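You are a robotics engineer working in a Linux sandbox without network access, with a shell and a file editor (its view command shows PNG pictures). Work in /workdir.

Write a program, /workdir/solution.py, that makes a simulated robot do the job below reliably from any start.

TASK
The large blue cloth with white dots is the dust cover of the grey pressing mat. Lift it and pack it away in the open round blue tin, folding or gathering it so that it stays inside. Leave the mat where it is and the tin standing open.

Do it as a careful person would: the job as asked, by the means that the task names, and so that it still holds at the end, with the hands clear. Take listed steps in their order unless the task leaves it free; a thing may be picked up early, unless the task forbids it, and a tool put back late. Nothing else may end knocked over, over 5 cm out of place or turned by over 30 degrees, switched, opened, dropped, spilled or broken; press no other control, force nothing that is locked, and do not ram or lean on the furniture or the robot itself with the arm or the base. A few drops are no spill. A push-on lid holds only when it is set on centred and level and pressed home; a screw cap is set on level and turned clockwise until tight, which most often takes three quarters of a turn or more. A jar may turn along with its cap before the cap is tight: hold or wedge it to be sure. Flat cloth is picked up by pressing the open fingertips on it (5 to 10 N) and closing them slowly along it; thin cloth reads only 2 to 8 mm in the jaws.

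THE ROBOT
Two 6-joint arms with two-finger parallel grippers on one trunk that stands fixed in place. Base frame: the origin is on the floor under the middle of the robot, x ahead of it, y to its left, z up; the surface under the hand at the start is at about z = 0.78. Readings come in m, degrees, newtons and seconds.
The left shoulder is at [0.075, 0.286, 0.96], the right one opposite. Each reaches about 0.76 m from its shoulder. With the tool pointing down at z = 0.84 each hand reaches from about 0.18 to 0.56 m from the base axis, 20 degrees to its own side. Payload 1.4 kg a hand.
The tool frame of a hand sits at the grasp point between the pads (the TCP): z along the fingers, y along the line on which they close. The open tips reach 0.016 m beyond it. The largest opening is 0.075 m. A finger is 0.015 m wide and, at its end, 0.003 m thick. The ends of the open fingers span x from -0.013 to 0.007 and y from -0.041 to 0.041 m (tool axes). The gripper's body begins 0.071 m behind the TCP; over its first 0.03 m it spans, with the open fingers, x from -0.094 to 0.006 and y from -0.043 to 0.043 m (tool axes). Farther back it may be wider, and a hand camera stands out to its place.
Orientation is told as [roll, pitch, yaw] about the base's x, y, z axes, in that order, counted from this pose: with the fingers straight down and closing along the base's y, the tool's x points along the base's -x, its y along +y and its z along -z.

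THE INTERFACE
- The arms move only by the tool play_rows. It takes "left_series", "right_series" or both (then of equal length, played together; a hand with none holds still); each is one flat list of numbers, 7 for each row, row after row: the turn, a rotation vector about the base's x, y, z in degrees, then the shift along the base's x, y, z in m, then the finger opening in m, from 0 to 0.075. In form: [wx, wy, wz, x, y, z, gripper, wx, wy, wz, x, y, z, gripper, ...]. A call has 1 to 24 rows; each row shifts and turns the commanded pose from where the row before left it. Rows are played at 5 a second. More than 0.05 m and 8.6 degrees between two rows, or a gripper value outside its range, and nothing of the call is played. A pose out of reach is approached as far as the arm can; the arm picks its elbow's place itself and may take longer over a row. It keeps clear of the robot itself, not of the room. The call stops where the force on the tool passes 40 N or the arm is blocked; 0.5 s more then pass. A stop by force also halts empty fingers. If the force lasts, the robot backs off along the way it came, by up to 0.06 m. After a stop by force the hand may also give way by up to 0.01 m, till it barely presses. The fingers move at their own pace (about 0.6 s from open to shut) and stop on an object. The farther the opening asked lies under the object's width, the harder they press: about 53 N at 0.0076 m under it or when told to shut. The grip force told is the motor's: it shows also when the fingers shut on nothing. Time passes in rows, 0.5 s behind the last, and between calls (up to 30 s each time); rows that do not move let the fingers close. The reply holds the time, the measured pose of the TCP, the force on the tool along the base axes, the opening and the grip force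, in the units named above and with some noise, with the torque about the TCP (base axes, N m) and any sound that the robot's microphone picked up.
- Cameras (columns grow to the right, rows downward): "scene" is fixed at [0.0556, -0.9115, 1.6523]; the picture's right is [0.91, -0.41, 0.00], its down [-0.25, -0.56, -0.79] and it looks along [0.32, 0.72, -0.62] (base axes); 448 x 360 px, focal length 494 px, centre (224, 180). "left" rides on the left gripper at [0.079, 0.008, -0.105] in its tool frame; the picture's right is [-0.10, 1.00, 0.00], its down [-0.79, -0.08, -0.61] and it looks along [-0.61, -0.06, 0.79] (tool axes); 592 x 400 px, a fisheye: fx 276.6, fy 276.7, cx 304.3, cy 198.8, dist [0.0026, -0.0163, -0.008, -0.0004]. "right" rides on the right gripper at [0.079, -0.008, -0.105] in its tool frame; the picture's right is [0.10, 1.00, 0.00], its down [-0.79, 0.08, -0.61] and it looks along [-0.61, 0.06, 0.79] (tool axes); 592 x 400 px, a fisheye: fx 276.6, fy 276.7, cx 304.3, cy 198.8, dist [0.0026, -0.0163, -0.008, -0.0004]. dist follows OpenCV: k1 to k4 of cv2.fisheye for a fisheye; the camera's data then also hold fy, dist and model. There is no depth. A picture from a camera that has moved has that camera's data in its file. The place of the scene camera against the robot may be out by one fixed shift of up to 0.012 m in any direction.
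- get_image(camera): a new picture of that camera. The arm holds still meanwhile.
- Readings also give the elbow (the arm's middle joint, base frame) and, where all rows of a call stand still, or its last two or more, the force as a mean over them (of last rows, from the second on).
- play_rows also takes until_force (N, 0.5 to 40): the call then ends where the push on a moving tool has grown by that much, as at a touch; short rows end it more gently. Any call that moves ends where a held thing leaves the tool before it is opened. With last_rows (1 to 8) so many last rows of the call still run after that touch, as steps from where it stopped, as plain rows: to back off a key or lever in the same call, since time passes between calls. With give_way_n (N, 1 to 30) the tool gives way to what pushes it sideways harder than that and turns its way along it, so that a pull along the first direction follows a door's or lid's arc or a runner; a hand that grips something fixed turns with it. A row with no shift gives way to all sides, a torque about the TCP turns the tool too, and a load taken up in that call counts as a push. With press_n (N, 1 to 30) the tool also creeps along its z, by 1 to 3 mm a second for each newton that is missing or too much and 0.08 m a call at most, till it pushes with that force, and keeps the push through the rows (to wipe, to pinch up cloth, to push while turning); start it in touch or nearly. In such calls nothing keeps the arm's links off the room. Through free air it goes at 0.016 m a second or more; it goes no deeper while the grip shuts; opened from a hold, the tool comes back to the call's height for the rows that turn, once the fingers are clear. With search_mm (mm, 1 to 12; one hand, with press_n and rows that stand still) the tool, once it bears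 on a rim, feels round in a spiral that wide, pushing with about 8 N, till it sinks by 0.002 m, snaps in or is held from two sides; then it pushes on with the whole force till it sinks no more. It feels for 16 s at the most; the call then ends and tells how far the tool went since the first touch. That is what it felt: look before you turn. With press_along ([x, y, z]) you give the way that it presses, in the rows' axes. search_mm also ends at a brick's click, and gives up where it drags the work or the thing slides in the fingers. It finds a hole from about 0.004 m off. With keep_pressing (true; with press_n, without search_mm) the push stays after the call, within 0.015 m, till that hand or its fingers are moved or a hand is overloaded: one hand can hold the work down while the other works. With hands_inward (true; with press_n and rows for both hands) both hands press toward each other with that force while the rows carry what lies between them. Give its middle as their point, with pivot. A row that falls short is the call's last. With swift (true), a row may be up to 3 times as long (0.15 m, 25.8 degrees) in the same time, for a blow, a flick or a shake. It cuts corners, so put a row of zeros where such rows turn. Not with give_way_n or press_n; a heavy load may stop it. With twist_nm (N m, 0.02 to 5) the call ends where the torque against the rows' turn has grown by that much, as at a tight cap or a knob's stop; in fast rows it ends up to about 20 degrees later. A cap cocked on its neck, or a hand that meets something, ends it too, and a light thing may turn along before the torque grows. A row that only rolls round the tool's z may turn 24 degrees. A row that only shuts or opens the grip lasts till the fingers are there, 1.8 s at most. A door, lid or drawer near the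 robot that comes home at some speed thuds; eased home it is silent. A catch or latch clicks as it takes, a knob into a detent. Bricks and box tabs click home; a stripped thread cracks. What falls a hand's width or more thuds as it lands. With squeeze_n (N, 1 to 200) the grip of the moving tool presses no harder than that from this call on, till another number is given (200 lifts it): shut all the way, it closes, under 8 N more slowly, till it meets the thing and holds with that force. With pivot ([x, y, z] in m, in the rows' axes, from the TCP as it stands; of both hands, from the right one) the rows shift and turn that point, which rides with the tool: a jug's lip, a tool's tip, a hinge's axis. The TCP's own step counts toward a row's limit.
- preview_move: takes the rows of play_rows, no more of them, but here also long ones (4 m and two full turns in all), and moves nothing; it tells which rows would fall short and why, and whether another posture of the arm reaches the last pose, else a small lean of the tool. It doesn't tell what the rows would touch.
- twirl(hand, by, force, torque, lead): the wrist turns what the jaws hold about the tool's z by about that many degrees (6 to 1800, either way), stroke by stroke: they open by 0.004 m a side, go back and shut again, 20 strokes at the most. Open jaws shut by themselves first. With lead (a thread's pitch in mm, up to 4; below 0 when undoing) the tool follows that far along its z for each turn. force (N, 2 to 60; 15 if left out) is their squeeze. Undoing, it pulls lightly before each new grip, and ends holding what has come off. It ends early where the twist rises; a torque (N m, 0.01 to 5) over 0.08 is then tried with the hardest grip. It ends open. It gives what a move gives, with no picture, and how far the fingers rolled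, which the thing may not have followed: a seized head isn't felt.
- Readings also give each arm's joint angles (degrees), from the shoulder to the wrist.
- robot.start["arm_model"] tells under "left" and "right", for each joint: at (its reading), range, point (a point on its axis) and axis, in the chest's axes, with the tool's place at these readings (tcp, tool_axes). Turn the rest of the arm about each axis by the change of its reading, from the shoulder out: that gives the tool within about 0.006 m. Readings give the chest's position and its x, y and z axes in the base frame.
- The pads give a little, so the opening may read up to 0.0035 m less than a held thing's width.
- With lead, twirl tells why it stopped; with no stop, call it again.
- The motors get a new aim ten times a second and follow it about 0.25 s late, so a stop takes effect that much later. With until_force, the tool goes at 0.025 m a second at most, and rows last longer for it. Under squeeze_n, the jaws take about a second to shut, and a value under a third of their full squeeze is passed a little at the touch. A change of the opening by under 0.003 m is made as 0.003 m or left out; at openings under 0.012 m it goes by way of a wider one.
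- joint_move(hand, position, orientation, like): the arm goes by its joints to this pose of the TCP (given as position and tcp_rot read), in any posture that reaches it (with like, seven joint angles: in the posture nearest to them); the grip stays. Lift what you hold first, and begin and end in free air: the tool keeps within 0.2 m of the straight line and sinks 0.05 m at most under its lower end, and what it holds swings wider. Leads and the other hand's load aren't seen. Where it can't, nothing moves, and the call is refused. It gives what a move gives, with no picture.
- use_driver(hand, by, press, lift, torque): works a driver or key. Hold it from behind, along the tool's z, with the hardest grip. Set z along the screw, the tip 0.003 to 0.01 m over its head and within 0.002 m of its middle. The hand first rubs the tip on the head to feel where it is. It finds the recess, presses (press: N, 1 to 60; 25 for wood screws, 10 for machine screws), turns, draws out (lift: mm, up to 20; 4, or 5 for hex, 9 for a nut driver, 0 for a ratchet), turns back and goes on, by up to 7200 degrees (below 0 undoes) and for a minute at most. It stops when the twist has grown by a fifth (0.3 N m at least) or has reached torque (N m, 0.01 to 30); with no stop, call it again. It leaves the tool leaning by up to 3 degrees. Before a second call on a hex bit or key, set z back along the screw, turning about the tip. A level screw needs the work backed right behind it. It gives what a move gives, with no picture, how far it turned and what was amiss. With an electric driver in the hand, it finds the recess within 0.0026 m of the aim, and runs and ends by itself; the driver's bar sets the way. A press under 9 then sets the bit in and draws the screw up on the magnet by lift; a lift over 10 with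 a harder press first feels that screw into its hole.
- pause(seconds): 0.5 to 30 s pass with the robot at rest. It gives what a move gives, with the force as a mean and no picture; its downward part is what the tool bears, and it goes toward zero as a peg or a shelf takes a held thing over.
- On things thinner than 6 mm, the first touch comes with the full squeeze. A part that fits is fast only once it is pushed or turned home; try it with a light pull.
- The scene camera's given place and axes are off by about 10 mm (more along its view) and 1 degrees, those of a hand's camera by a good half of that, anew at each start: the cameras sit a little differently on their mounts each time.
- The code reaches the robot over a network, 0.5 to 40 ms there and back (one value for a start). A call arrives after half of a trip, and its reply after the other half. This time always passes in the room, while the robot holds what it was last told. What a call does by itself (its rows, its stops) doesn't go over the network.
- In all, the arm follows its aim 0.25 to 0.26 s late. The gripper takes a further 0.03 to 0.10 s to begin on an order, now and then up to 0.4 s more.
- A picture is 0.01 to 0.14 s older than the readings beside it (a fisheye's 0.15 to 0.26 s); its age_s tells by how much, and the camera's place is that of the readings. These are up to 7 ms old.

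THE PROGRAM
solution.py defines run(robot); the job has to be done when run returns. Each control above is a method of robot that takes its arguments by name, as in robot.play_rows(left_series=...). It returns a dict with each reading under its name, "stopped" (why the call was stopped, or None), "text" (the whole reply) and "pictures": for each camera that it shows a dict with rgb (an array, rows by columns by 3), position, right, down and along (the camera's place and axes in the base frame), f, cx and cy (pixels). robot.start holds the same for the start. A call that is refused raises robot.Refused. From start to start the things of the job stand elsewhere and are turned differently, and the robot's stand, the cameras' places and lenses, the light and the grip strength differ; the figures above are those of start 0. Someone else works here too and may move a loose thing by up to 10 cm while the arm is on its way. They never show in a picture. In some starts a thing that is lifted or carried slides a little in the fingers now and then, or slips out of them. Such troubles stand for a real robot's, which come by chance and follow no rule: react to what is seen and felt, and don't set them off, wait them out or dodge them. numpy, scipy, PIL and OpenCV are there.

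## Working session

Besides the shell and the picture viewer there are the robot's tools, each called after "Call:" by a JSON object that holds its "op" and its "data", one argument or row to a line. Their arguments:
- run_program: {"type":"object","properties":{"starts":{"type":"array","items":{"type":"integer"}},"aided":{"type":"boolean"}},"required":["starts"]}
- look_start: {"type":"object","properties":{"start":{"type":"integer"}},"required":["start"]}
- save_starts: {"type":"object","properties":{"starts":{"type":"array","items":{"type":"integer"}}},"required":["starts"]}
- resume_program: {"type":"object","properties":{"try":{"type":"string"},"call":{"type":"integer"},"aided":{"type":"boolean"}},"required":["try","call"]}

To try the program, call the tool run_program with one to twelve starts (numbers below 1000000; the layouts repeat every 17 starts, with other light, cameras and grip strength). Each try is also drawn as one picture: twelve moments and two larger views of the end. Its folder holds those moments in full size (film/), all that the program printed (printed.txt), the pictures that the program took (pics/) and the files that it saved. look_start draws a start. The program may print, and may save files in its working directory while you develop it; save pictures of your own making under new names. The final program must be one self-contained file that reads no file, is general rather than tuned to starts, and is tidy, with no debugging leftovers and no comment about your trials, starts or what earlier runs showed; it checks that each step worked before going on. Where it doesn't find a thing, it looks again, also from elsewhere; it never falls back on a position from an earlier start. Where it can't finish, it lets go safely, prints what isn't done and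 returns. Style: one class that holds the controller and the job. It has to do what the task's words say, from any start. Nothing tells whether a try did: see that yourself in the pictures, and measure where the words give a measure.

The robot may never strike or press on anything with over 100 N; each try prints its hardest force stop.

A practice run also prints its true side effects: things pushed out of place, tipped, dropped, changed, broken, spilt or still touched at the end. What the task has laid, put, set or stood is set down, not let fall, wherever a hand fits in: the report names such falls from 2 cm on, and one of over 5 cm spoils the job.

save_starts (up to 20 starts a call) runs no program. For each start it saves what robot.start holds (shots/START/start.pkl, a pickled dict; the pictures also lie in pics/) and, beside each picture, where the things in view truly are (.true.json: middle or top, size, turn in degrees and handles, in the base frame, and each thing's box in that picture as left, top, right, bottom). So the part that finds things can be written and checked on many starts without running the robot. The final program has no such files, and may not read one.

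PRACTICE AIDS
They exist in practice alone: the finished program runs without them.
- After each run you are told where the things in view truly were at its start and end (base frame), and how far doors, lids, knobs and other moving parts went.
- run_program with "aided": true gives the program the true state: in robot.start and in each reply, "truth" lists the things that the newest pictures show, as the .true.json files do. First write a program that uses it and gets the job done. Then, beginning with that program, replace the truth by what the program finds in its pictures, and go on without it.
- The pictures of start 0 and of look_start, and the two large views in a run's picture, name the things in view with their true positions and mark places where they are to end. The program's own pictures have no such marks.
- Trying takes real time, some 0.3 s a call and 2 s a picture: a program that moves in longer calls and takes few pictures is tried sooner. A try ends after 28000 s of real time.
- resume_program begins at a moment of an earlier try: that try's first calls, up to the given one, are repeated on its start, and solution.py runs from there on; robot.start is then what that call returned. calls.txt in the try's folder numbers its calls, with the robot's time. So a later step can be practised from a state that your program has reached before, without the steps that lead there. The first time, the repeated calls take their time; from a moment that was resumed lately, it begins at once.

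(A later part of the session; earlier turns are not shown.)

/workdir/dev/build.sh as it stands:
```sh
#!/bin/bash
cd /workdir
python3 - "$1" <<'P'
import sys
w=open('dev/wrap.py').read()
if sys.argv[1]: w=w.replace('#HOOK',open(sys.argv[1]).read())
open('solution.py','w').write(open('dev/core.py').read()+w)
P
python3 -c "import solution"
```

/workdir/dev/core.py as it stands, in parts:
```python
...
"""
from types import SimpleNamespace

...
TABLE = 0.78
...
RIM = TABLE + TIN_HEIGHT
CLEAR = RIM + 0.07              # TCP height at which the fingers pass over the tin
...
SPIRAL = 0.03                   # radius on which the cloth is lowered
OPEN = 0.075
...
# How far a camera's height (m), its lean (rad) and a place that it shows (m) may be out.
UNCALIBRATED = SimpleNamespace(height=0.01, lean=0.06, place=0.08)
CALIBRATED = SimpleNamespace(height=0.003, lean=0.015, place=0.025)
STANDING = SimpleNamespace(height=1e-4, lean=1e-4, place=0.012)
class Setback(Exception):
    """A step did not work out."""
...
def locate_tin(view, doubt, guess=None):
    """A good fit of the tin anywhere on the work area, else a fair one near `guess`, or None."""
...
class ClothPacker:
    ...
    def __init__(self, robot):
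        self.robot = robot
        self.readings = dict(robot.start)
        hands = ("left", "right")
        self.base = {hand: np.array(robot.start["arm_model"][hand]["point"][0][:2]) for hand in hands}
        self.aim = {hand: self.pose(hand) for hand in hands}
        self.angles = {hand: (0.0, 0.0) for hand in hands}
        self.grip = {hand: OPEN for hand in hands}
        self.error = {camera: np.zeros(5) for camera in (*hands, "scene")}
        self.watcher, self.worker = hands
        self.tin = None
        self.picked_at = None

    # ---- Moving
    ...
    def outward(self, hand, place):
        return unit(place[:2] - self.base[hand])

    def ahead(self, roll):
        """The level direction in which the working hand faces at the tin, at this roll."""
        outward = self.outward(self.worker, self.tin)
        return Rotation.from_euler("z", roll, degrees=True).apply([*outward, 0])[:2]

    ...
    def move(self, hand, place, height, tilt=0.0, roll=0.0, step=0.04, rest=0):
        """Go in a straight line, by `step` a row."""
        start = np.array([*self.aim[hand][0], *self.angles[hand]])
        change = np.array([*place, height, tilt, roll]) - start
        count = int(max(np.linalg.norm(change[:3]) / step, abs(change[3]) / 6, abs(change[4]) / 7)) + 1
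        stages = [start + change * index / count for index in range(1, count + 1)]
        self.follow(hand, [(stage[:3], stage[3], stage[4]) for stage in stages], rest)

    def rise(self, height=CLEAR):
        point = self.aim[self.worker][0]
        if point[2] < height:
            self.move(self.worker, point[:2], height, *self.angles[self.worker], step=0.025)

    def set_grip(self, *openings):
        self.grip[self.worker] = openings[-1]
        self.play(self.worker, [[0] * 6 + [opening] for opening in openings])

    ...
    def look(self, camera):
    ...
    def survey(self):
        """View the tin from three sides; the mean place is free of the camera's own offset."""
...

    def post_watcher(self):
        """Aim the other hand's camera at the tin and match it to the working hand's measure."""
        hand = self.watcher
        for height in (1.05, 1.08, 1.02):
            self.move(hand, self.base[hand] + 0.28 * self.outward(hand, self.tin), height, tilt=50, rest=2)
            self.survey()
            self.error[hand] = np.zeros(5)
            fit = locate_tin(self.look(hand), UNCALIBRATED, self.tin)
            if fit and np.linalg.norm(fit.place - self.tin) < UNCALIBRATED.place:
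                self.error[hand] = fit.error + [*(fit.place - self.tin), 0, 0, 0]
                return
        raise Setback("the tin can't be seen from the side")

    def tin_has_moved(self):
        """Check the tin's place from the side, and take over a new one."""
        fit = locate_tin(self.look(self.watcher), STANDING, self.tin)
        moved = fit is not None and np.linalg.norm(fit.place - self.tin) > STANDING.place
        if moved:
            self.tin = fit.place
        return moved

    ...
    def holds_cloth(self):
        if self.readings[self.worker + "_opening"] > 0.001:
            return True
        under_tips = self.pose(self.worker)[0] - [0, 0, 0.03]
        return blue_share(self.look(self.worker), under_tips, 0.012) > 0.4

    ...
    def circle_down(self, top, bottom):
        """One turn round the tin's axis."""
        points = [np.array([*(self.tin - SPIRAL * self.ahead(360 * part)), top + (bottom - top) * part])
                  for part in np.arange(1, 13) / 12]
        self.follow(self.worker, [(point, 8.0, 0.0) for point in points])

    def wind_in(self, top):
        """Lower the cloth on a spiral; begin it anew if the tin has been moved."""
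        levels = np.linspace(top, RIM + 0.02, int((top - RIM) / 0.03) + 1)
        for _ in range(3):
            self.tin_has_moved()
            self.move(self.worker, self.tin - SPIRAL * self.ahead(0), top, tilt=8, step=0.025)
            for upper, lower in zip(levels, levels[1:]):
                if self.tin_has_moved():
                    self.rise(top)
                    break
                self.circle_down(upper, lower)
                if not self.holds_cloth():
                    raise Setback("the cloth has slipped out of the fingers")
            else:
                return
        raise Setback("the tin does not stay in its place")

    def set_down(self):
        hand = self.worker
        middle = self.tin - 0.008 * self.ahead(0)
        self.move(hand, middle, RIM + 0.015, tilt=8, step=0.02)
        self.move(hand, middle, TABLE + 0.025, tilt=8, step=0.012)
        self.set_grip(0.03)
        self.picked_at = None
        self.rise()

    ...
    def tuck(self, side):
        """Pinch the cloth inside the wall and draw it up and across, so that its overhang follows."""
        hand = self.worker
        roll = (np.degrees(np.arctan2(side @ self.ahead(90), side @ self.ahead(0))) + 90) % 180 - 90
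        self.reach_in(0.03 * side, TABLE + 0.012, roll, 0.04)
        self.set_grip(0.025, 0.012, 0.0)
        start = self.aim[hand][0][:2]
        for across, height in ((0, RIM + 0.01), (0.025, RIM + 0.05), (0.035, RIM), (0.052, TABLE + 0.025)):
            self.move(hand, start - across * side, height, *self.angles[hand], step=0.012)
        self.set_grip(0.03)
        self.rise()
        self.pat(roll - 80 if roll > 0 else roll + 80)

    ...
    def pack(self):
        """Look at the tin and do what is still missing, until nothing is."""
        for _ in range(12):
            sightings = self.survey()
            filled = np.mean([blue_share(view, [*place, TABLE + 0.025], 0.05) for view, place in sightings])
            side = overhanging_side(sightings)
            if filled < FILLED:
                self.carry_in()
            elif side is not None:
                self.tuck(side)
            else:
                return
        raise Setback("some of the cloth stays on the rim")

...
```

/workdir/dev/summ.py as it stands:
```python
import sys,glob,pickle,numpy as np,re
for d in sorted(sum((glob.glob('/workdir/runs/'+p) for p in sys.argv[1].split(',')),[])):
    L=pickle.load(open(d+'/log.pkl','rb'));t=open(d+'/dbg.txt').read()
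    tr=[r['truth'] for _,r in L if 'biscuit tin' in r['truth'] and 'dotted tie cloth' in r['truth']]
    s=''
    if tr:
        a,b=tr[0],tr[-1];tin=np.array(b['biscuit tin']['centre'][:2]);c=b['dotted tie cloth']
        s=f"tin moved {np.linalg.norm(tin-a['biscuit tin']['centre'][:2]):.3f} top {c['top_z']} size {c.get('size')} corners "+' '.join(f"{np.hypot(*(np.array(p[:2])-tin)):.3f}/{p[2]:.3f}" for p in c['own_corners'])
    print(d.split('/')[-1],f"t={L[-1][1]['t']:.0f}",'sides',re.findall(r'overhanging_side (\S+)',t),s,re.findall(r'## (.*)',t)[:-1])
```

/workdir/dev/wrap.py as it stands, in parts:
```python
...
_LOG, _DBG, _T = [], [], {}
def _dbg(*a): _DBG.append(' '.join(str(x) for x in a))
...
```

```bash
cd /workdir && python3 - <<'P'
s=open('dev/core.py').read()
a=s.index("    def post_watcher(self):");b=s.index("    def tin_has_moved(self):")
s=s[:a]+'''    def post_watcher(self):
        """Aim the other hand's camera at the tin, each time from another height."""
        hand = self.watcher
        place = self.base[hand] + 0.28 * self.outward(hand, self.tin)
        self.move(hand, place, next(self.watch_heights), tilt=50, rest=2)
        self.error[hand] = np.zeros(5)

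    def match_watcher(self):
        """Match the watching camera to the place of the tin as it has just been surveyed."""
        hand = self.watcher
        matched = self.error[hand].any()
        fit = locate_tin(self.look(hand), STANDING if matched else UNCALIBRATED, self.tin)
        if fit and np.linalg.norm(fit.place - self.tin) < UNCALIBRATED.place:
            self.error[hand] = fit.error + [*(fit.place - self.tin), 0, 0, 0]
        elif not matched:
            self.post_watcher()
            raise Setback("the tin can't be seen from the side")

'''+s[b:]
s=s.replace('''        self.tin = None
        self.picked_at = None
''','''        self.watch_heights = cycle((1.05, 1.08, 1.02))
        self.tin = None
        self.picked_at = None
''')
s=s.replace("from types import SimpleNamespace","from itertools import cycle\nfrom types import SimpleNamespace")
s=s.replace('''        for _ in range(12):
            sightings = self.survey()
''','''        for _ in range(12):
            sightings = self.survey()
            self.match_watcher()
''')
s=s.replace("        self.set_grip(0.025, 0.012, 0.0)\n","        self.set_grip(0.0)\n")
s=s.replace("UNCALIBRATED = SimpleNamespace(height=0.01, lean=0.06, place=0.08)","UNCALIBRATED = SimpleNamespace(height=0.01, lean=0.06, place=0.1)")
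open('dev/core.py','w').write(s)
P
cat > dev/h_moved.py <<'P'
class Job(ClothPacker):
    n = 0; mode = None
    def setup(self):
        if self.mode is None:
            rng=np.random.default_rng(int(self.tin[0]*1e6)); a=rng.uniform(0,6.28)
            self.off=rng.uniform(0.06,0.1)*np.array([np.cos(a),np.sin(a)]); self.mode=['find','cloth','cloth',1,2,4,5][int(rng.integers(7))]
            _dbg('## fake',self.mode,self.off)
    def find_tin(self):
        super().find_tin(); first=self.mode is None; self.setup()
        if first and self.mode=='find': self.tin=self.tin+self.off
    def find_cloth(self):
        p=super().find_cloth()
        if self.mode=='cloth': self.mode='done'; p.cells=p.cells+self.off
        return p
    def tin_has_moved(self):
        r=super().tin_has_moved(); self.n+=1
        if r: _dbg('## moved')
        if self.n==self.mode: self.tin=self.tin+self.off
        return r
P
bash dev/build.sh dev/h_moved.py
```

```text
(no output)
```

Call:
{"op": "run_program", "data": {
  "starts": [48,49,50,51,52,53,54,55,56,57,58,59],
  "aided": true
}}

```text
start 48: the program ran to its end; ended at 99 s after 57 calls; force stops 0; side effects: none; picture: runs/018_start48/film.png
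truly, at the start (base frame, m): dotted tie cloth middle [0.574, -0.023, 0.793], its own corners [[0.425, 0.094, 0.793], [0.429, -0.129, 0.793], [0.709, -0.128, 0.793], [0.705, 0.094, 0.796]], 100% lying open; biscuit tin middle [0.481, -0.411, 0.805], turned 40.0 degrees; paper ball middle [0.325, 0.29, 0.792], turned -38.0 degrees; paper ball middle [0.395, 0.362, 0.789], turned -83.0 degrees; pressing mat middle [0.59, -0.02, 0.786], turned -90.0 degrees
truly, at the end (base frame, m): dotted tie cloth middle [0.476, -0.413, 0.798], its own corners [[0.424, -0.418, 0.787], [0.464, -0.381, 0.787], [0.494, -0.437, 0.785], [0.492, -0.391, 0.784]], 21% lying open; biscuit tin middle [0.481, -0.411, 0.805], turned 40.0 degrees; paper ball middle [0.325, 0.29, 0.792], turned -38.0 degrees; paper ball middle [0.395, 0.362, 0.789], turned -83.0 degrees
truly, parts that move: iron heat dial turns from 0 (shut) to 270 (open) degrees: 0 at the start, 0 to 0 on the way, 0 at the end
The cloth is packed in the tin.

start 49: the program ran to its end; ended at 132 s after 77 calls; force stops 0; side effects: none; picture: runs/018_start49/film.png
truly, at the start (base frame, m): dotted tie cloth middle [0.524, 0.027, 0.793], its own corners [[0.375, 0.144, 0.793], [0.379, -0.079, 0.793], [0.659, -0.078, 0.793], [0.655, 0.144, 0.796]], 100% lying open; biscuit tin middle [0.459, -0.356, 0.805], turned -1.0 degrees; paper ball middle [0.275, 0.34, 0.792], turned -38.0 degrees; paper ball middle [0.346, 0.412, 0.789], turned -83.0 degrees; iron heat dial middle [0.695, 0.32, 0.865], turned to 0.0 degrees (shut 0.0, open 270.0); pressing mat middle [0.54, 0.03, 0.786], turned -90.0 degrees; iron middle [0.68, 0.32, 0.862], turned 0.0 degrees; silicone iron rest middle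 [0.68, 0.32, 0.783], turned -90.0 degrees
truly, at the end (base frame, m): dotted tie cloth middle [0.459, -0.376, 0.799], its own corners [[0.442, -0.295, 0.81], [0.453, -0.369, 0.787], [0.448, -0.373, 0.784], [0.459, -0.345, 0.785]], 18% lying open; biscuit tin middle [0.459, -0.356, 0.805], turned -1.0 degrees; paper ball middle [0.275, 0.34, 0.792], turned -38.0 degrees; pressing mat middle [0.54, 0.03, 0.786], turned -90.0 degrees; paper ball middle [0.346, 0.412, 0.789], turned -83.0 degrees
truly, parts that move: iron heat dial turns from 0 (shut) to 270 (open) degrees: 0 at the start, 0 to 0 on the way, 0 at the end
The cloth is packed in the tin.

start 50: the program ran to its end; ended at 100 s after 59 calls; force stops 0; side effects: none; picture: runs/018_start50/film.png
truly, at the start (base frame, m): dotted tie cloth middle [0.575, 0.077, 0.793], its own corners [[0.425, 0.194, 0.793], [0.429, -0.029, 0.793], [0.709, -0.028, 0.793], [0.706, 0.194, 0.796]], 100% lying open; biscuit tin middle [0.455, -0.251, 0.805], turned -80.0 degrees; paper ball middle [0.325, 0.39, 0.792], turned -38.0 degrees; pressing mat middle [0.59, 0.08, 0.786], turned -90.0 degrees; paper ball middle [0.396, 0.462, 0.789], turned -83.0 degrees
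truly, at the end (base frame, m): dotted tie cloth middle [0.442, -0.258, 0.799], its own corners [[0.476, -0.257, 0.799], [0.396, -0.266, 0.785], [0.419, -0.236, 0.785], [0.502, -0.257, 0.785]], 17% lying open; biscuit tin middle [0.455, -0.251, 0.805], turned -80.0 degrees; paper ball middle [0.325, 0.39, 0.792], turned -38.0 degrees; pressing mat middle [0.59, 0.08, 0.786], turned -90.0 degrees
truly, parts that move: iron heat dial turns from 0 (shut) to 270 (open) degrees: 0 at the start, 0 to 0 on the way, 0 at the end
The cloth is packed in the tin.

start 51: the program ran to its end; ended at 116 s after 63 calls; force stops 0; side effects: none; picture: runs/018_start51/film.png
truly, at the start (base frame, m): dotted tie cloth middle [0.525, 0.077, 0.793], its own corners [[0.375, 0.194, 0.793], [0.379, -0.029, 0.793], [0.659, -0.028, 0.793], [0.656, 0.194, 0.796]], 100% lying open; biscuit tin middle [0.44, -0.302, 0.805], turned 94.0 degrees; pressing mat middle [0.54, 0.08, 0.786], turned -90.0 degrees; paper ball middle [0.275, 0.39, 0.792], turned -38.0 degrees
truly, at the end (base frame, m): dotted tie cloth middle [0.437, -0.305, 0.797], its own corners [[0.401, -0.265, 0.793], [0.428, -0.334, 0.792], [0.413, -0.335, 0.784], [0.431, -0.292, 0.784]], 20% lying open; biscuit tin middle [0.44, -0.302, 0.805], turned 94.0 degrees; paper ball middle [0.275, 0.39, 0.792], turned -38.0 degrees; pressing mat middle [0.54, 0.08, 0.786], turned -90.0 degrees; steel washer middle [0.669, -0.39, 0.782], turned 120.0 degrees
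truly, parts that move: iron heat dial turns from 0 (shut) to 270 (open) degrees: 0 at the start, 0 to 0 on the way, 0 at the end
The cloth is packed in the tin.

start 52: the program ran to its end; ended at 92 s after 57 calls; force stops 0; side effects: none; picture: runs/018_start52/film.png
truly, at the start (base frame, m): dotted tie cloth middle [0.574, 0.027, 0.793], its own corners [[0.425, 0.144, 0.793], [0.429, -0.079, 0.793], [0.709, -0.078, 0.793], [0.705, 0.144, 0.796]], 100% lying open; biscuit tin middle [0.457, -0.3, 0.805], turned 66.0 degrees; paper ball middle [0.325, 0.34, 0.792], turned -38.0 degrees; paper ball middle [0.396, 0.412, 0.789], turned -83.0 degrees
truly, at the end (base frame, m): dotted tie cloth middle [0.454, -0.309, 0.798], its own corners [[0.428, -0.267, 0.785], [0.439, -0.342, 0.784], [0.461, -0.299, 0.785], [0.507, -0.266, 0.784]], 18% lying open; biscuit tin middle [0.457, -0.3, 0.805], turned 66.0 degrees; paper ball middle [0.325, 0.34, 0.792], turned -38.0 degrees; pressing mat middle [0.59, 0.03, 0.786], turned -90.0 degrees; paper ball middle [0.396, 0.412, 0.789], turned -83.0 degrees
truly, parts that move: iron heat dial turns from 0 (shut) to 270 (open) degrees: 0 at the start, 0 to 0 on the way, 0 at the end
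The cloth is packed in the tin.

start 53: the program ran to its end; ended at 246 s after 143 calls; force stops 0; side effects: none; picture: runs/018_start53/film.png
truly, at the start (base frame, m): dotted tie cloth middle [0.575, 0.077, 0.793], its own corners [[0.425, 0.194, 0.793], [0.429, -0.029, 0.793], [0.709, -0.028, 0.793], [0.706, 0.194, 0.796]], 100% lying open; biscuit tin middle [0.479, -0.26, 0.805], turned 31.0 degrees; paper ball middle [0.325, 0.39, 0.792], turned -38.0 degrees; pressing mat middle [0.59, 0.08, 0.786], turned -90.0 degrees
truly, at the end (base frame, m): dotted tie cloth middle [0.485, -0.259, 0.798], its own corners [[0.444, -0.31, 0.785], [0.433, -0.3, 0.803], [0.496, -0.321, 0.832], [0.49, -0.277, 0.784]], 19% lying open; biscuit tin middle [0.479, -0.26, 0.805], turned 31.0 degrees; paper ball middle [0.325, 0.39, 0.792], turned -38.0 degrees
truly, parts that move: iron heat dial turns from 0 (shut) to 270 (open) degrees: 0 at the start, 0 to 0 on the way, 0 at the end
The cloth is packed in the tin.

start 54: the program ran to its end; ended at 100 s after 57 calls; force stops 0; side effects: none; picture: runs/018_start54/film.png
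truly, at the start (base frame, m): dotted tie cloth middle [0.574, 0.027, 0.793], its own corners [[0.425, 0.144, 0.793], [0.429, -0.079, 0.793], [0.709, -0.078, 0.793], [0.705, 0.144, 0.796]], 100% lying open; biscuit tin middle [0.446, -0.392, 0.805], turned -86.0 degrees; paper ball middle [0.325, 0.34, 0.792], turned -38.0 degrees; paper ball middle [0.396, 0.412, 0.789], turned -83.0 degrees
truly, at the end (base frame, m): dotted tie cloth middle [0.444, -0.398, 0.798], its own corners [[0.392, -0.357, 0.799], [0.436, -0.434, 0.785], [0.425, -0.403, 0.785], [0.464, -0.371, 0.786]], 20% lying open; biscuit tin middle [0.446, -0.392, 0.805], turned -86.0 degrees; paper ball middle [0.325, 0.34, 0.792], turned -38.0 degrees
truly, parts that move: iron heat dial turns from 0 (shut) to 270 (open) degrees: 0 at the start, 0 to 0 on the way, 0 at the end
The cloth is packed in the tin.

start 55: the program ran to its end; ended at 96 s after 56 calls; force stops 0; side effects: none; picture: runs/018_start55/film.png
truly, at the start (base frame, m): dotted tie cloth middle [0.574, 0.027, 0.793], its own corners [[0.425, 0.144, 0.793], [0.429, -0.079, 0.793], [0.709, -0.078, 0.793], [0.705, 0.144, 0.796]], 100% lying open; biscuit tin middle [0.509, -0.251, 0.805], turned -9.0 degrees; paper ball middle [0.325, 0.34, 0.792], turned -38.0 degrees; pressing mat middle [0.59, 0.03, 0.786], turned -90.0 degrees; paper ball middle [0.396, 0.412, 0.789], turned -83.0 degrees
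truly, at the end (base frame, m): dotted tie cloth middle [0.501, -0.25, 0.798], its own corners [[0.489, -0.269, 0.796], [0.489, -0.235, 0.786], [0.528, -0.247, 0.784], [0.559, -0.253, 0.801]], 19% lying open; biscuit tin middle [0.509, -0.251, 0.805], turned -9.0 degrees; paper ball middle [0.325, 0.34, 0.792], turned -38.0 degrees; pressing mat middle [0.59, 0.03, 0.786], turned -90.0 degrees
truly, parts that move: iron heat dial turns from 0 (shut) to 270 (open) degrees: 0 at the start, 0 to 0 on the way, 0 at the end
The cloth is packed in the tin.

start 56: the program ran to its end; ended at 111 s after 63 calls; force stops 0; side effects: none; picture: runs/018_start56/film.png
truly, at the start (base frame, m): dotted tie cloth middle [0.524, 0.027, 0.793], its own corners [[0.375, 0.144, 0.793], [0.379, -0.079, 0.793], [0.659, -0.078, 0.793], [0.655, 0.144, 0.796]], 100% lying open; biscuit tin middle [0.428, -0.312, 0.805], turned 103.0 degrees; paper ball middle [0.275, 0.34, 0.792], turned -38.0 degrees; pressing mat middle [0.54, 0.03, 0.786], turned -90.0 degrees; paper ball middle [0.346, 0.412, 0.789], turned -83.0 degrees
truly, at the end (base frame, m): dotted tie cloth middle [0.42, -0.318, 0.798], its own corners [[0.394, -0.313, 0.792], [0.378, -0.338, 0.785], [0.414, -0.294, 0.784], [0.492, -0.315, 0.794]], 19% lying open; biscuit tin middle [0.428, -0.312, 0.805], turned 103.0 degrees; paper ball middle [0.275, 0.34, 0.792], turned -38.0 degrees; pressing mat middle [0.54, 0.03, 0.786], turned -90.0 degrees; paper ball middle [0.346, 0.412, 0.789], turned -83.0 degrees
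truly, parts that move: iron heat dial turns from 0 (shut) to 270 (open) degrees: 0 at the start, 0 to 0 on the way, 0 at the end
The cloth is packed in the tin.

start 57: the program ran to its end; ended at 300 s after 167 calls; force stops 0; side effects: none; picture: runs/018_start57/film.png
truly, at the start (base frame, m): dotted tie cloth middle [0.574, 0.027, 0.793], its own corners [[0.425, 0.144, 0.793], [0.429, -0.079, 0.793], [0.709, -0.078, 0.793], [0.705, 0.144, 0.796]], 100% lying open; biscuit tin middle [0.516, -0.251, 0.805], turned 55.0 degrees; paper ball middle [0.325, 0.34, 0.792], turned -38.0 degrees; pressing mat middle [0.59, 0.03, 0.786], turned -90.0 degrees; paper ball middle [0.396, 0.412, 0.789], turned -83.0 degrees
truly, at the end (base frame, m): dotted tie cloth middle [0.497, -0.262, 0.8], its own corners [[0.502, -0.25, 0.785], [0.512, -0.268, 0.784], [0.541, -0.302, 0.792], [0.581, -0.24, 0.802]], 19% lying open; biscuit tin middle [0.521, -0.256, 0.805], turned 57.0 degrees; paper ball middle [0.325, 0.34, 0.792], turned -38.0 degrees; paper ball middle [0.396, 0.412, 0.789], turned -83.0 degrees; pressing mat middle [0.59, 0.03, 0.786], turned -90.0 degrees
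truly, parts that move: iron heat dial turns from 0 (shut) to 270 (open) degrees: 0 at the start, 0 to 0 on the way, 0 at the end
pack: the tin has been moved
pack: the tin has been moved
The cloth is packed in the tin.

start 58: the program ran to its end; ended at 111 s after 66 calls; force stops 0; side effects: none; picture: runs/018_start58/film.png
truly, at the start (base frame, m): dotted tie cloth middle [0.574, 0.027, 0.793], its own corners [[0.425, 0.144, 0.793], [0.429, -0.079, 0.793], [0.709, -0.078, 0.793], [0.705, 0.144, 0.796]], 100% lying open; biscuit tin middle [0.539, -0.36, 0.805], turned 79.0 degrees; paper ball middle [0.325, 0.34, 0.792], turned -38.0 degrees; paper ball middle [0.396, 0.412, 0.789], turned -83.0 degrees; pressing mat middle [0.59, 0.03, 0.786], turned -90.0 degrees
truly, at the end (base frame, m): dotted tie cloth middle [0.527, -0.357, 0.798], its own corners [[0.568, -0.391, 0.787], [0.489, -0.355, 0.784], [0.526, -0.338, 0.785], [0.598, -0.337, 0.786]], 18% lying open; biscuit tin middle [0.539, -0.36, 0.805], turned 79.0 degrees; paper ball middle [0.325, 0.34, 0.792], turned -38.0 degrees; paper ball middle [0.396, 0.412, 0.789], turned -83.0 degrees; pressing mat middle [0.59, 0.03, 0.786], turned -90.0 degrees
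truly, parts that move: iron heat dial turns from 0 (shut) to 270 (open) degrees: 0 at the start, 0 to 0 on the way, 0 at the end
The cloth is packed in the tin.

start 59: the program ran to its end; ended at 105 s after 63 calls; force stops 0; side effects: none; picture: runs/018_start59/film.png
truly, at the start (base frame, m): dotted tie cloth middle [0.574, 0.027, 0.793], its own corners [[0.425, 0.144, 0.793], [0.429, -0.079, 0.793], [0.709, -0.078, 0.793], [0.705, 0.144, 0.796]], 100% lying open; biscuit tin middle [0.441, -0.316, 0.805], turned 0.0 degrees; paper ball middle [0.325, 0.34, 0.792], turned -38.0 degrees; pressing mat middle [0.59, 0.03, 0.786], turned -90.0 degrees; paper ball middle [0.396, 0.412, 0.789], turned -83.0 degrees
truly, at the end (base frame, m): dotted tie cloth middle [0.43, -0.319, 0.798], its own corners [[0.41, -0.328, 0.791], [0.438, -0.336, 0.788], [0.434, -0.323, 0.785], [0.497, -0.286, 0.79]], 19% lying open; biscuit tin middle [0.441, -0.316, 0.805], turned 0.0 degrees; paper ball middle [0.325, 0.34, 0.792], turned -38.0 degrees
truly, parts that move: iron heat dial turns from 0 (shut) to 270 (open) degrees: 0 at the start, 0 to 0 on the way, 0 at the end
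The cloth is packed in the tin.
```

```bash
cd /workdir && python3 dev/summ.py '018_*' | cut -c1-300 | sed 's/size None//'; grep -h "set_grip<tuck" runs/018*/dbg.txt | grep -v "op=0.0[23]" | awk '{print $(NF-1),$NF}' | tr '\n' ' '; echo; grep -n -B7 -A2 "## moved" runs/018_start57/dbg.txt | cut -c1-180 | head -60
```

```text
018_start48 t=99 sides ['False', 'False'] tin moved 0.000 top 0.834  corners 0.057/0.787 0.034/0.787 0.029/0.785 0.023/0.784 ['fake 2 [ 0.0004 -0.0658]', 'moved']
018_start49 t=132 sides ['False', '105', 'False'] tin moved 0.000 top 0.828  corners 0.063/0.810 0.014/0.787 0.020/0.784 0.011/0.785 ['fake 1 [-0.0784  0.0578]', 'moved']
018_start50 t=100 sides ['False', 'False'] tin moved 0.000 top 0.831  corners 0.022/0.799 0.061/0.785 0.039/0.785 0.047/0.785 ['fake cloth [-0.0414  0.0636]']
018_start51 t=116 sides ['False', 'False'] tin moved 0.000 top 0.826  corners 0.054/0.793 0.034/0.792 0.043/0.784 0.013/0.784 ['fake 5 [0.0382 0.0561]', 'moved']
018_start52 t=92 sides ['False', 'False'] tin moved 0.000 top 0.825  corners 0.044/0.785 0.046/0.784 0.004/0.785 0.060/0.784 ['fake 2 [ 0.0418 -0.0797]', 'moved']
018_start53 t=246 sides ['False', '-15', '-25', '-25', '170', 'False'] tin moved 0.000 top 0.833  corners 0.061/0.785 0.061/0.803 0.063/0.832 0.020/0.784 ['fake cloth [-0.0561 -0.0596]']
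018_start54 t=100 sides ['False', 'False'] tin moved 0.000 top 0.83  corners 0.064/0.799 0.043/0.785 0.024/0.785 0.028/0.786 ['fake 2 [-0.0076 -0.0672]', 'moved']
018_start55 t=96 sides ['False', 'False'] tin moved 0.000 top 0.829  corners 0.027/0.796 0.026/0.786 0.019/0.784 0.050/0.801 ['fake 1 [0.0696 0.0581]', 'moved']
018_start56 t=111 sides ['False', 'False'] tin moved 0.000 top 0.828  corners 0.034/0.792 0.056/0.785 0.023/0.784 0.064/0.794 ['fake 4 [-0.0752 -0.0111]', 'moved']
018_start57 t=300 sides ['False', '165', '15', '15', '10', '45', 'False'] tin moved 0.007 top 0.834  corners 0.020/0.785 0.015/0.784 0.050/0.792 0.062/0.802 ['fake 4 [-0.06    0.0379]', 'moved', 'pack: the tin has been moved', 'moved', 'pack: the tin has been moved']
018_start58 t=111 sides ['False', 'False'] tin moved 0.000 top 0.828  corners 0.042/0.787 0.050/0.784 0.026/0.785 0.063/0.786 ['fake 4 [ 0.0645 -0.0647]', 'moved']
018_start59 t=105 sides ['False', 'False'] tin moved 0.000 top 0.833  corners 0.033/0.791 0.020/0.788 0.010/0.785 0.064/0.790 ['fake 4 [0.0149 0.0706]', 'moved']
op=0.0035 ff=18.1 op=0.0026 ff=15.9 op=0.0012 ff=52.2 op=0.0026 ff=13.2 op=0.0049 ff=51.7 op=0.0043 ff=55.6 op=0.0031 ff=55.4 op=0.0023 ff=9.7 
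70-35 set_down<carry_in      r t=71.4 p=[ 0.4456 -0.2153  0.8507] e=[-2.  1.  6.] rot=[-0.1, -8.0, 12.3] F=[-6.4, -2.2, 0.2] op=0.002 ff=55.5 
71-36 set_down<carry_in      r t=72.8 p=[ 0.4367 -0.2072  0.8294] e=[-10.   9.  24.] rot=[2.1, -6.2, 12.5] F=[-0.7, 2.2, 12.4] op=0.002 ff=55.1 
72-37 set_grip<set_down      r t=73.7 p=[ 0.4355 -0.201   0.826 ] e=[-12.  15.  21.] rot=[2.6, -6.4, 13.2] F=[-5.0, 3.4, 9.2] op=0.0296 ff=0.1 
73-38 rise<set_down          r t=75.0 p=[ 0.4466 -0.2148  0.8953] e=[-1.  2. -5.] rot=[0.3, -7.3, 12.2] F=[-0.8, -0.3, -2.5] op=0.03 ff=0.0 
74-39 reach_in<pat           r t=77.9 p=[ 0.4583 -0.2211  0.9039] e=[3. 2. 4.] rot=[-0.7, -16.9, 91.1] F=[1.7, 0.4, 1.0] op=0.055 ff=0.2 
75-40   pic left cloth [0.428, -0.228, 0.805] top 0.847 (0.105 0.787) (0.093 0.785) (0.060 0.816) (0.107 0.781) tin [0.521, -0.256] 57.0
76-      fit_tin [ 0.5202 -0.2568] err=[-1. -1.] dz=-4 lean=[2.9 2.6] score=0.53
77:## moved
78-## pack: the tin has been moved
79-41 set_grip<let_go        r t=79.6 p=[ 0.4582 -0.2213  0.9035] e=[3. 1. 3.] rot=[-0.6, -16.9, 91.0] F=[-3.8, 0.2, -0.7] op=0.0402 ff=0.0 
--
166-      overhanging_side 15
167-91 reach_in<tuck          r t=164.1 p=[ 0.5406 -0.2488  0.9085] e=[-0.  1.  8.] rot=[-0.3, -17.4, 15.3] F=[-11.5, -0.4, -1.7] op=0.0402 ff=0.0 
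168-92   pic left cloth [0.559, -0.241, 0.807] top 0.852 (0.042 0.791) (0.036 0.787) (0.083 0.802) (0.083 0.781) tin [0.521, -0.256] 57.0
169-      fit_tin [ 0.5219 -0.2526] err=[1. 3.] dz=-4 lean=[2.9 2.6] score=0.44
170-      fit_tin [ 0.5219 -0.2527] err=[1. 3.] dz=-4 lean=[2.9 2.6] score=0.44
171-      fit_tin [ 0.4921 -0.279 ] err=[-29. -23.] dz=-4 lean=[2.9 2.6] score=0.58
172-      fit_tin [ 0.635  -0.3228] err=[114. -67.] dz=-4 lean=[2.9 2.6] score=0.20
173:## moved
174-## pack: the tin has been moved
175-93 set_grip<let_go        r t=167.7 p=[ 0.5406 -0.2489  0.908 ] e=[-0.  1.  8.] rot=[-0.3, -17.3, 15.4] F=[-6.3, 0.1, -1.4] op=0.0402 ff=0.0 
```

```bash
cd /workdir && python3 - <<'P'
s=open('dev/core.py').read()
a=s.index("    def wind_in(self, top):");b=s.index("    def set_down(self):")
s=s[:a]+'''    def wind_in(self, top):
        """Lower the cloth on a spiral; begin it anew if the tin has been moved."""
        levels = np.linspace(top, RIM + 0.02, int((top - RIM) / 0.03) + 1)
        self.tin_has_moved()
        for _ in range(4):
            self.rise(top)
            self.move(self.worker, self.tin - SPIRAL * self.ahead(0), top, tilt=8, step=0.025)
            for upper, lower in zip(levels, levels[1:]):
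                self.circle_down(upper, lower)
                if not self.holds_cloth():
                    raise Setback("the cloth has slipped out of the fingers")
                if self.tin_has_moved():
                    break
            else:
                return
        raise Setback("the tin does not stay in its place")

'''+s[b:]
open('dev/core.py','w').write(s)
P
cat > dev/h_push.py <<'P'
class Job(ClothPacker):
    def run(self):
        self.look('scene'); tin=np.array(_T['biscuit tin']['centre'][:2]); h='right'
        if tin[0]>0.5: a=-10 if tin[1]>-0.3 else -35
        elif tin[0]<0.445: a=180 if tin[1]>-0.35 else -135
        else: a=-90 if tin[1]<-0.34 else 150
        u=np.array([np.cos(np.radians(a)),np.sin(np.radians(a))]); _dbg('## push',a)
        self.tin=tin; self.grip[h]=0.0
        self.move(h,tin,CLEAR,17); self.move(h,tin,TABLE+0.035,17,step=0.015)
        self.move(h,tin+0.155*u,TABLE+0.035,17,step=0.012); self.move(h,tin+0.12*u,TABLE+0.035,17,step=0.012)
        self.rise(); self.grip[h]=OPEN; self.move(h,self.base[h]+[0.22,0.1],1.02); self.tin=None
        super().run()
P
bash dev/build.sh dev/h_push.py
```

```text
(no output)
```

Call:
{"op": "run_program", "data": {
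  "starts": [58,61,62,64,65,67,73,74],
  "aided": true
}}

```text
start 58: the program ran to its end; ended at 116 s after 67 calls; force stops 0; side effects: button tin was pushed out of place; picture: runs/019_start58/film.png
truly, at the start (base frame, m): dotted tie cloth middle [0.574, 0.027, 0.793], its own corners [[0.425, 0.144, 0.793], [0.429, -0.079, 0.793], [0.709, -0.078, 0.793], [0.705, 0.144, 0.796]], 100% lying open; biscuit tin middle [0.539, -0.36, 0.805], turned 79.0 degrees; paper ball middle [0.325, 0.34, 0.792], turned -38.0 degrees; paper ball middle [0.396, 0.412, 0.789], turned -83.0 degrees; pressing mat middle [0.59, 0.03, 0.786], turned -90.0 degrees
truly, at the end (base frame, m): dotted tie cloth middle [0.63, -0.401, 0.797], its own corners [[0.631, -0.452, 0.795], [0.58, -0.363, 0.785], [0.626, -0.421, 0.784], [0.681, -0.415, 0.787]], 19% lying open; biscuit tin middle [0.62, -0.404, 0.805], turned 70.0 degrees; paper ball middle [0.325, 0.34, 0.792], turned -38.0 degrees; paper ball middle [0.396, 0.412, 0.789], turned -83.0 degrees; pressing mat middle [0.59, 0.03, 0.786], turned -90.0 degrees
truly, parts that move: iron heat dial turns from 0 (shut) to 270 (open) degrees: 0 at the start, 0 to 0 on the way, 0 at the end
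The cloth is packed in the tin.

start 61: the program ran to its end; ended at 99 s after 58 calls; force stops 0; side effects: button tin was pushed out of place; picture: runs/019_start61/film.png
truly, at the start (base frame, m): dotted tie cloth middle [0.525, 0.077, 0.793], its own corners [[0.375, 0.194, 0.793], [0.379, -0.029, 0.793], [0.659, -0.028, 0.793], [0.656, 0.194, 0.796]], 100% lying open; biscuit tin middle [0.429, -0.336, 0.805], turned -163.0 degrees; pressing mat middle [0.54, 0.08, 0.786], turned -90.0 degrees; paper ball middle [0.275, 0.39, 0.792], turned -38.0 degrees
truly, at the end (base frame, m): dotted tie cloth middle [0.352, -0.335, 0.798], its own corners [[0.375, -0.317, 0.788], [0.332, -0.372, 0.787], [0.312, -0.361, 0.786], [0.421, -0.326, 0.797]], 20% lying open; biscuit tin middle [0.36, -0.338, 0.805], turned -160.0 degrees; paper ball middle [0.275, 0.39, 0.792], turned -38.0 degrees; pressing mat middle [0.54, 0.08, 0.786], turned -90.0 degrees; steel washer middle [0.669, -0.39, 0.782], turned 120.0 degrees
truly, parts that move: iron heat dial turns from 0 (shut) to 270 (open) degrees: 0 at the start, 0 to 0 on the way, 0 at the end
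The cloth is packed in the tin.

start 62: the program ran to its end; ended at 111 s after 60 calls; force stops 0; side effects: button tin was pushed out of place; picture: runs/019_start62/film.png
truly, at the start (base frame, m): dotted tie cloth middle [0.574, -0.023, 0.793], its own corners [[0.425, 0.094, 0.793], [0.429, -0.129, 0.793], [0.709, -0.128, 0.793], [0.705, 0.094, 0.796]], 100% lying open; biscuit tin middle [0.529, -0.27, 0.805], turned 108.0 degrees; paper ball middle [0.325, 0.29, 0.792], turned -38.0 degrees; paper ball middle [0.395, 0.362, 0.789], turned -83.0 degrees; pressing mat middle [0.59, -0.02, 0.786], turned -90.0 degrees
truly, at the end (base frame, m): dotted tie cloth middle [0.626, -0.288, 0.797], its own corners [[0.61, -0.256, 0.785], [0.563, -0.271, 0.803], [0.604, -0.342, 0.787], [0.658, -0.231, 0.793]], 19% lying open; biscuit tin middle [0.624, -0.283, 0.805], turned 107.0 degrees; paper ball middle [0.325, 0.29, 0.792], turned -38.0 degrees; paper ball middle [0.395, 0.362, 0.789], turned -83.0 degrees; pressing mat middle [0.59, -0.02, 0.786], turned -90.0 degrees
truly, parts that move: iron heat dial turns from 0 (shut) to 270 (open) degrees: 0 at the start, 0 to 0 on the way, 0 at the end
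The cloth is packed in the tin.

start 64: the program ran to its end; ended at 153 s after 84 calls; force stops 0; side effects: button tin was pushed out of place; picture: runs/019_start64/film.png
truly, at the start (base frame, m): dotted tie cloth middle [0.574, -0.023, 0.793], its own corners [[0.425, 0.094, 0.793], [0.429, -0.129, 0.793], [0.709, -0.128, 0.793], [0.705, 0.094, 0.796]], 100% lying open; biscuit tin middle [0.426, -0.399, 0.805], turned 15.0 degrees; paper ball middle [0.325, 0.29, 0.792], turned -38.0 degrees; paper ball middle [0.395, 0.362, 0.789], turned -83.0 degrees
truly, at the end (base frame, m): dotted tie cloth middle [0.371, -0.443, 0.798], its own corners [[0.419, -0.407, 0.802], [0.372, -0.468, 0.787], [0.349, -0.439, 0.785], [0.407, -0.426, 0.788]], 20% lying open; biscuit tin middle [0.371, -0.449, 0.805], turned 20.0 degrees; paper ball middle [0.325, 0.29, 0.792], turned -38.0 degrees
truly, parts that move: iron heat dial turns from 0 (shut) to 270 (open) degrees: 0 at the start, 0 to 0 on the way, 0 at the end
pack: the cloth is not in the fingers
The cloth is packed in the tin.

start 65: the program ran to its end; ended at 104 s after 59 calls; force stops 0; side effects: button tin was pushed out of place; picture: runs/019_start65/film.png
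truly, at the start (base frame, m): dotted tie cloth middle [0.574, -0.022, 0.793], its own corners [[0.425, 0.094, 0.793], [0.429, -0.129, 0.793], [0.709, -0.127, 0.793], [0.705, 0.094, 0.796]], 100% lying open; biscuit tin middle [0.481, -0.411, 0.805], turned 40.0 degrees; paper ball middle [0.324, 0.29, 0.792], turned -38.0 degrees; paper ball middle [0.395, 0.362, 0.789], turned -83.0 degrees
truly, at the end (base frame, m): dotted tie cloth middle [0.492, -0.497, 0.798], its own corners [[0.448, -0.459, 0.8], [0.468, -0.523, 0.791], [0.541, -0.51, 0.792], [0.552, -0.522, 0.794]], 20% lying open; biscuit tin middle [0.497, -0.499, 0.805], turned 27.0 degrees; paper ball middle [0.324, 0.29, 0.792], turned -38.0 degrees; paper ball middle [0.395, 0.362, 0.789], turned -83.0 degrees
truly, parts that move: iron heat dial turns from 0 (shut) to 270 (open) degrees: 0 at the start, 0 to 0 on the way, 0 at the end
The cloth is packed in the tin.

start 67: the program ran to its end; ended at 99 s after 58 calls; force stops 0; side effects: button tin was pushed out of place; picture: runs/019_start67/film.png
truly, at the start (base frame, m): dotted tie cloth middle [0.575, 0.077, 0.793], its own corners [[0.425, 0.194, 0.793], [0.429, -0.029, 0.793], [0.709, -0.028, 0.793], [0.706, 0.194, 0.796]], 100% lying open; biscuit tin middle [0.455, -0.251, 0.805], turned -80.0 degrees; paper ball middle [0.325, 0.39, 0.792], turned -38.0 degrees; paper ball middle [0.396, 0.462, 0.789], turned -83.0 degrees; pressing mat middle [0.59, 0.08, 0.786], turned -90.0 degrees
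truly, at the end (base frame, m): dotted tie cloth middle [0.389, -0.215, 0.798], its own corners [[0.335, -0.19, 0.785], [0.387, -0.263, 0.785], [0.35, -0.257, 0.789], [0.388, -0.198, 0.785]], 20% lying open; biscuit tin middle [0.394, -0.21, 0.805], turned -79.0 degrees; paper ball middle [0.325, 0.39, 0.792], turned -38.0 degrees; pressing mat middle [0.59, 0.08, 0.786], turned -90.0 degrees
truly, parts that move: iron heat dial turns from 0 (shut) to 270 (open) degrees: 0 at the start, 0 to 0 on the way, 0 at the end
The cloth is packed in the tin.

start 73: the program ran to its end; ended at 106 s after 62 calls; force stops 0; side effects: button tin was pushed out of place; picture: runs/019_start73/film.png
truly, at the start (base frame, m): dotted tie cloth middle [0.524, 0.027, 0.793], its own corners [[0.375, 0.144, 0.793], [0.379, -0.079, 0.793], [0.659, -0.078, 0.793], [0.655, 0.144, 0.796]], 100% lying open; biscuit tin middle [0.428, -0.312, 0.805], turned 103.0 degrees; paper ball middle [0.275, 0.34, 0.792], turned -38.0 degrees; paper ball middle [0.346, 0.412, 0.789], turned -83.0 degrees; pressing mat middle [0.54, 0.03, 0.786], turned -90.0 degrees; iron heat dial middle [0.695, 0.32, 0.865], turned to 0.0 degrees (shut 0.0, open 270.0); iron middle [0.68, 0.32, 0.862], turned 0.0 degrees; silicone iron rest middle [0.68, 0.32, 0.783], turned -90.0 degrees
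truly, at the end (base frame, m): dotted tie cloth middle [0.349, -0.321, 0.8], its own corners [[0.328, -0.332, 0.784], [0.328, -0.322, 0.784], [0.389, -0.301, 0.785], [0.368, -0.329, 0.789]], 16% lying open; biscuit tin middle [0.358, -0.31, 0.805], turned 105.0 degrees; paper ball middle [0.275, 0.34, 0.792], turned -38.0 degrees; pressing mat middle [0.54, 0.03, 0.786], turned -90.0 degrees
truly, parts that move: iron heat dial turns from 0 (shut) to 270 (open) degrees: 0 at the start, 0 to 0 on the way, 0 at the end
The cloth is packed in the tin.

start 74: the program ran to its end; ended at 140 s after 81 calls; force stops 0; side effects: button tin was pushed out of place; picture: runs/019_start74/film.png
truly, at the start (base frame, m): dotted tie cloth middle [0.574, 0.027, 0.793], its own corners [[0.425, 0.144, 0.793], [0.429, -0.079, 0.793], [0.709, -0.078, 0.793], [0.705, 0.144, 0.796]], 100% lying open; biscuit tin middle [0.516, -0.251, 0.805], turned 55.0 degrees; paper ball middle [0.325, 0.34, 0.792], turned -38.0 degrees; paper ball middle [0.396, 0.412, 0.789], turned -83.0 degrees; pressing mat middle [0.59, 0.03, 0.786], turned -90.0 degrees
truly, at the end (base frame, m): dotted tie cloth middle [0.621, -0.247, 0.799], its own corners [[0.622, -0.251, 0.796], [0.602, -0.292, 0.788], [0.628, -0.281, 0.785], [0.653, -0.212, 0.798]], 18% lying open; biscuit tin middle [0.612, -0.262, 0.805], turned 50.0 degrees; paper ball middle [0.325, 0.34, 0.792], turned -38.0 degrees; paper ball middle [0.396, 0.412, 0.789], turned -83.0 degrees; pressing mat middle [0.59, 0.03, 0.786], turned -90.0 degrees
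truly, parts that move: iron heat dial turns from 0 (shut) to 270 (open) degrees: 0 at the start, 0 to 0 on the way, 0 at the end
The cloth is packed in the tin.
```

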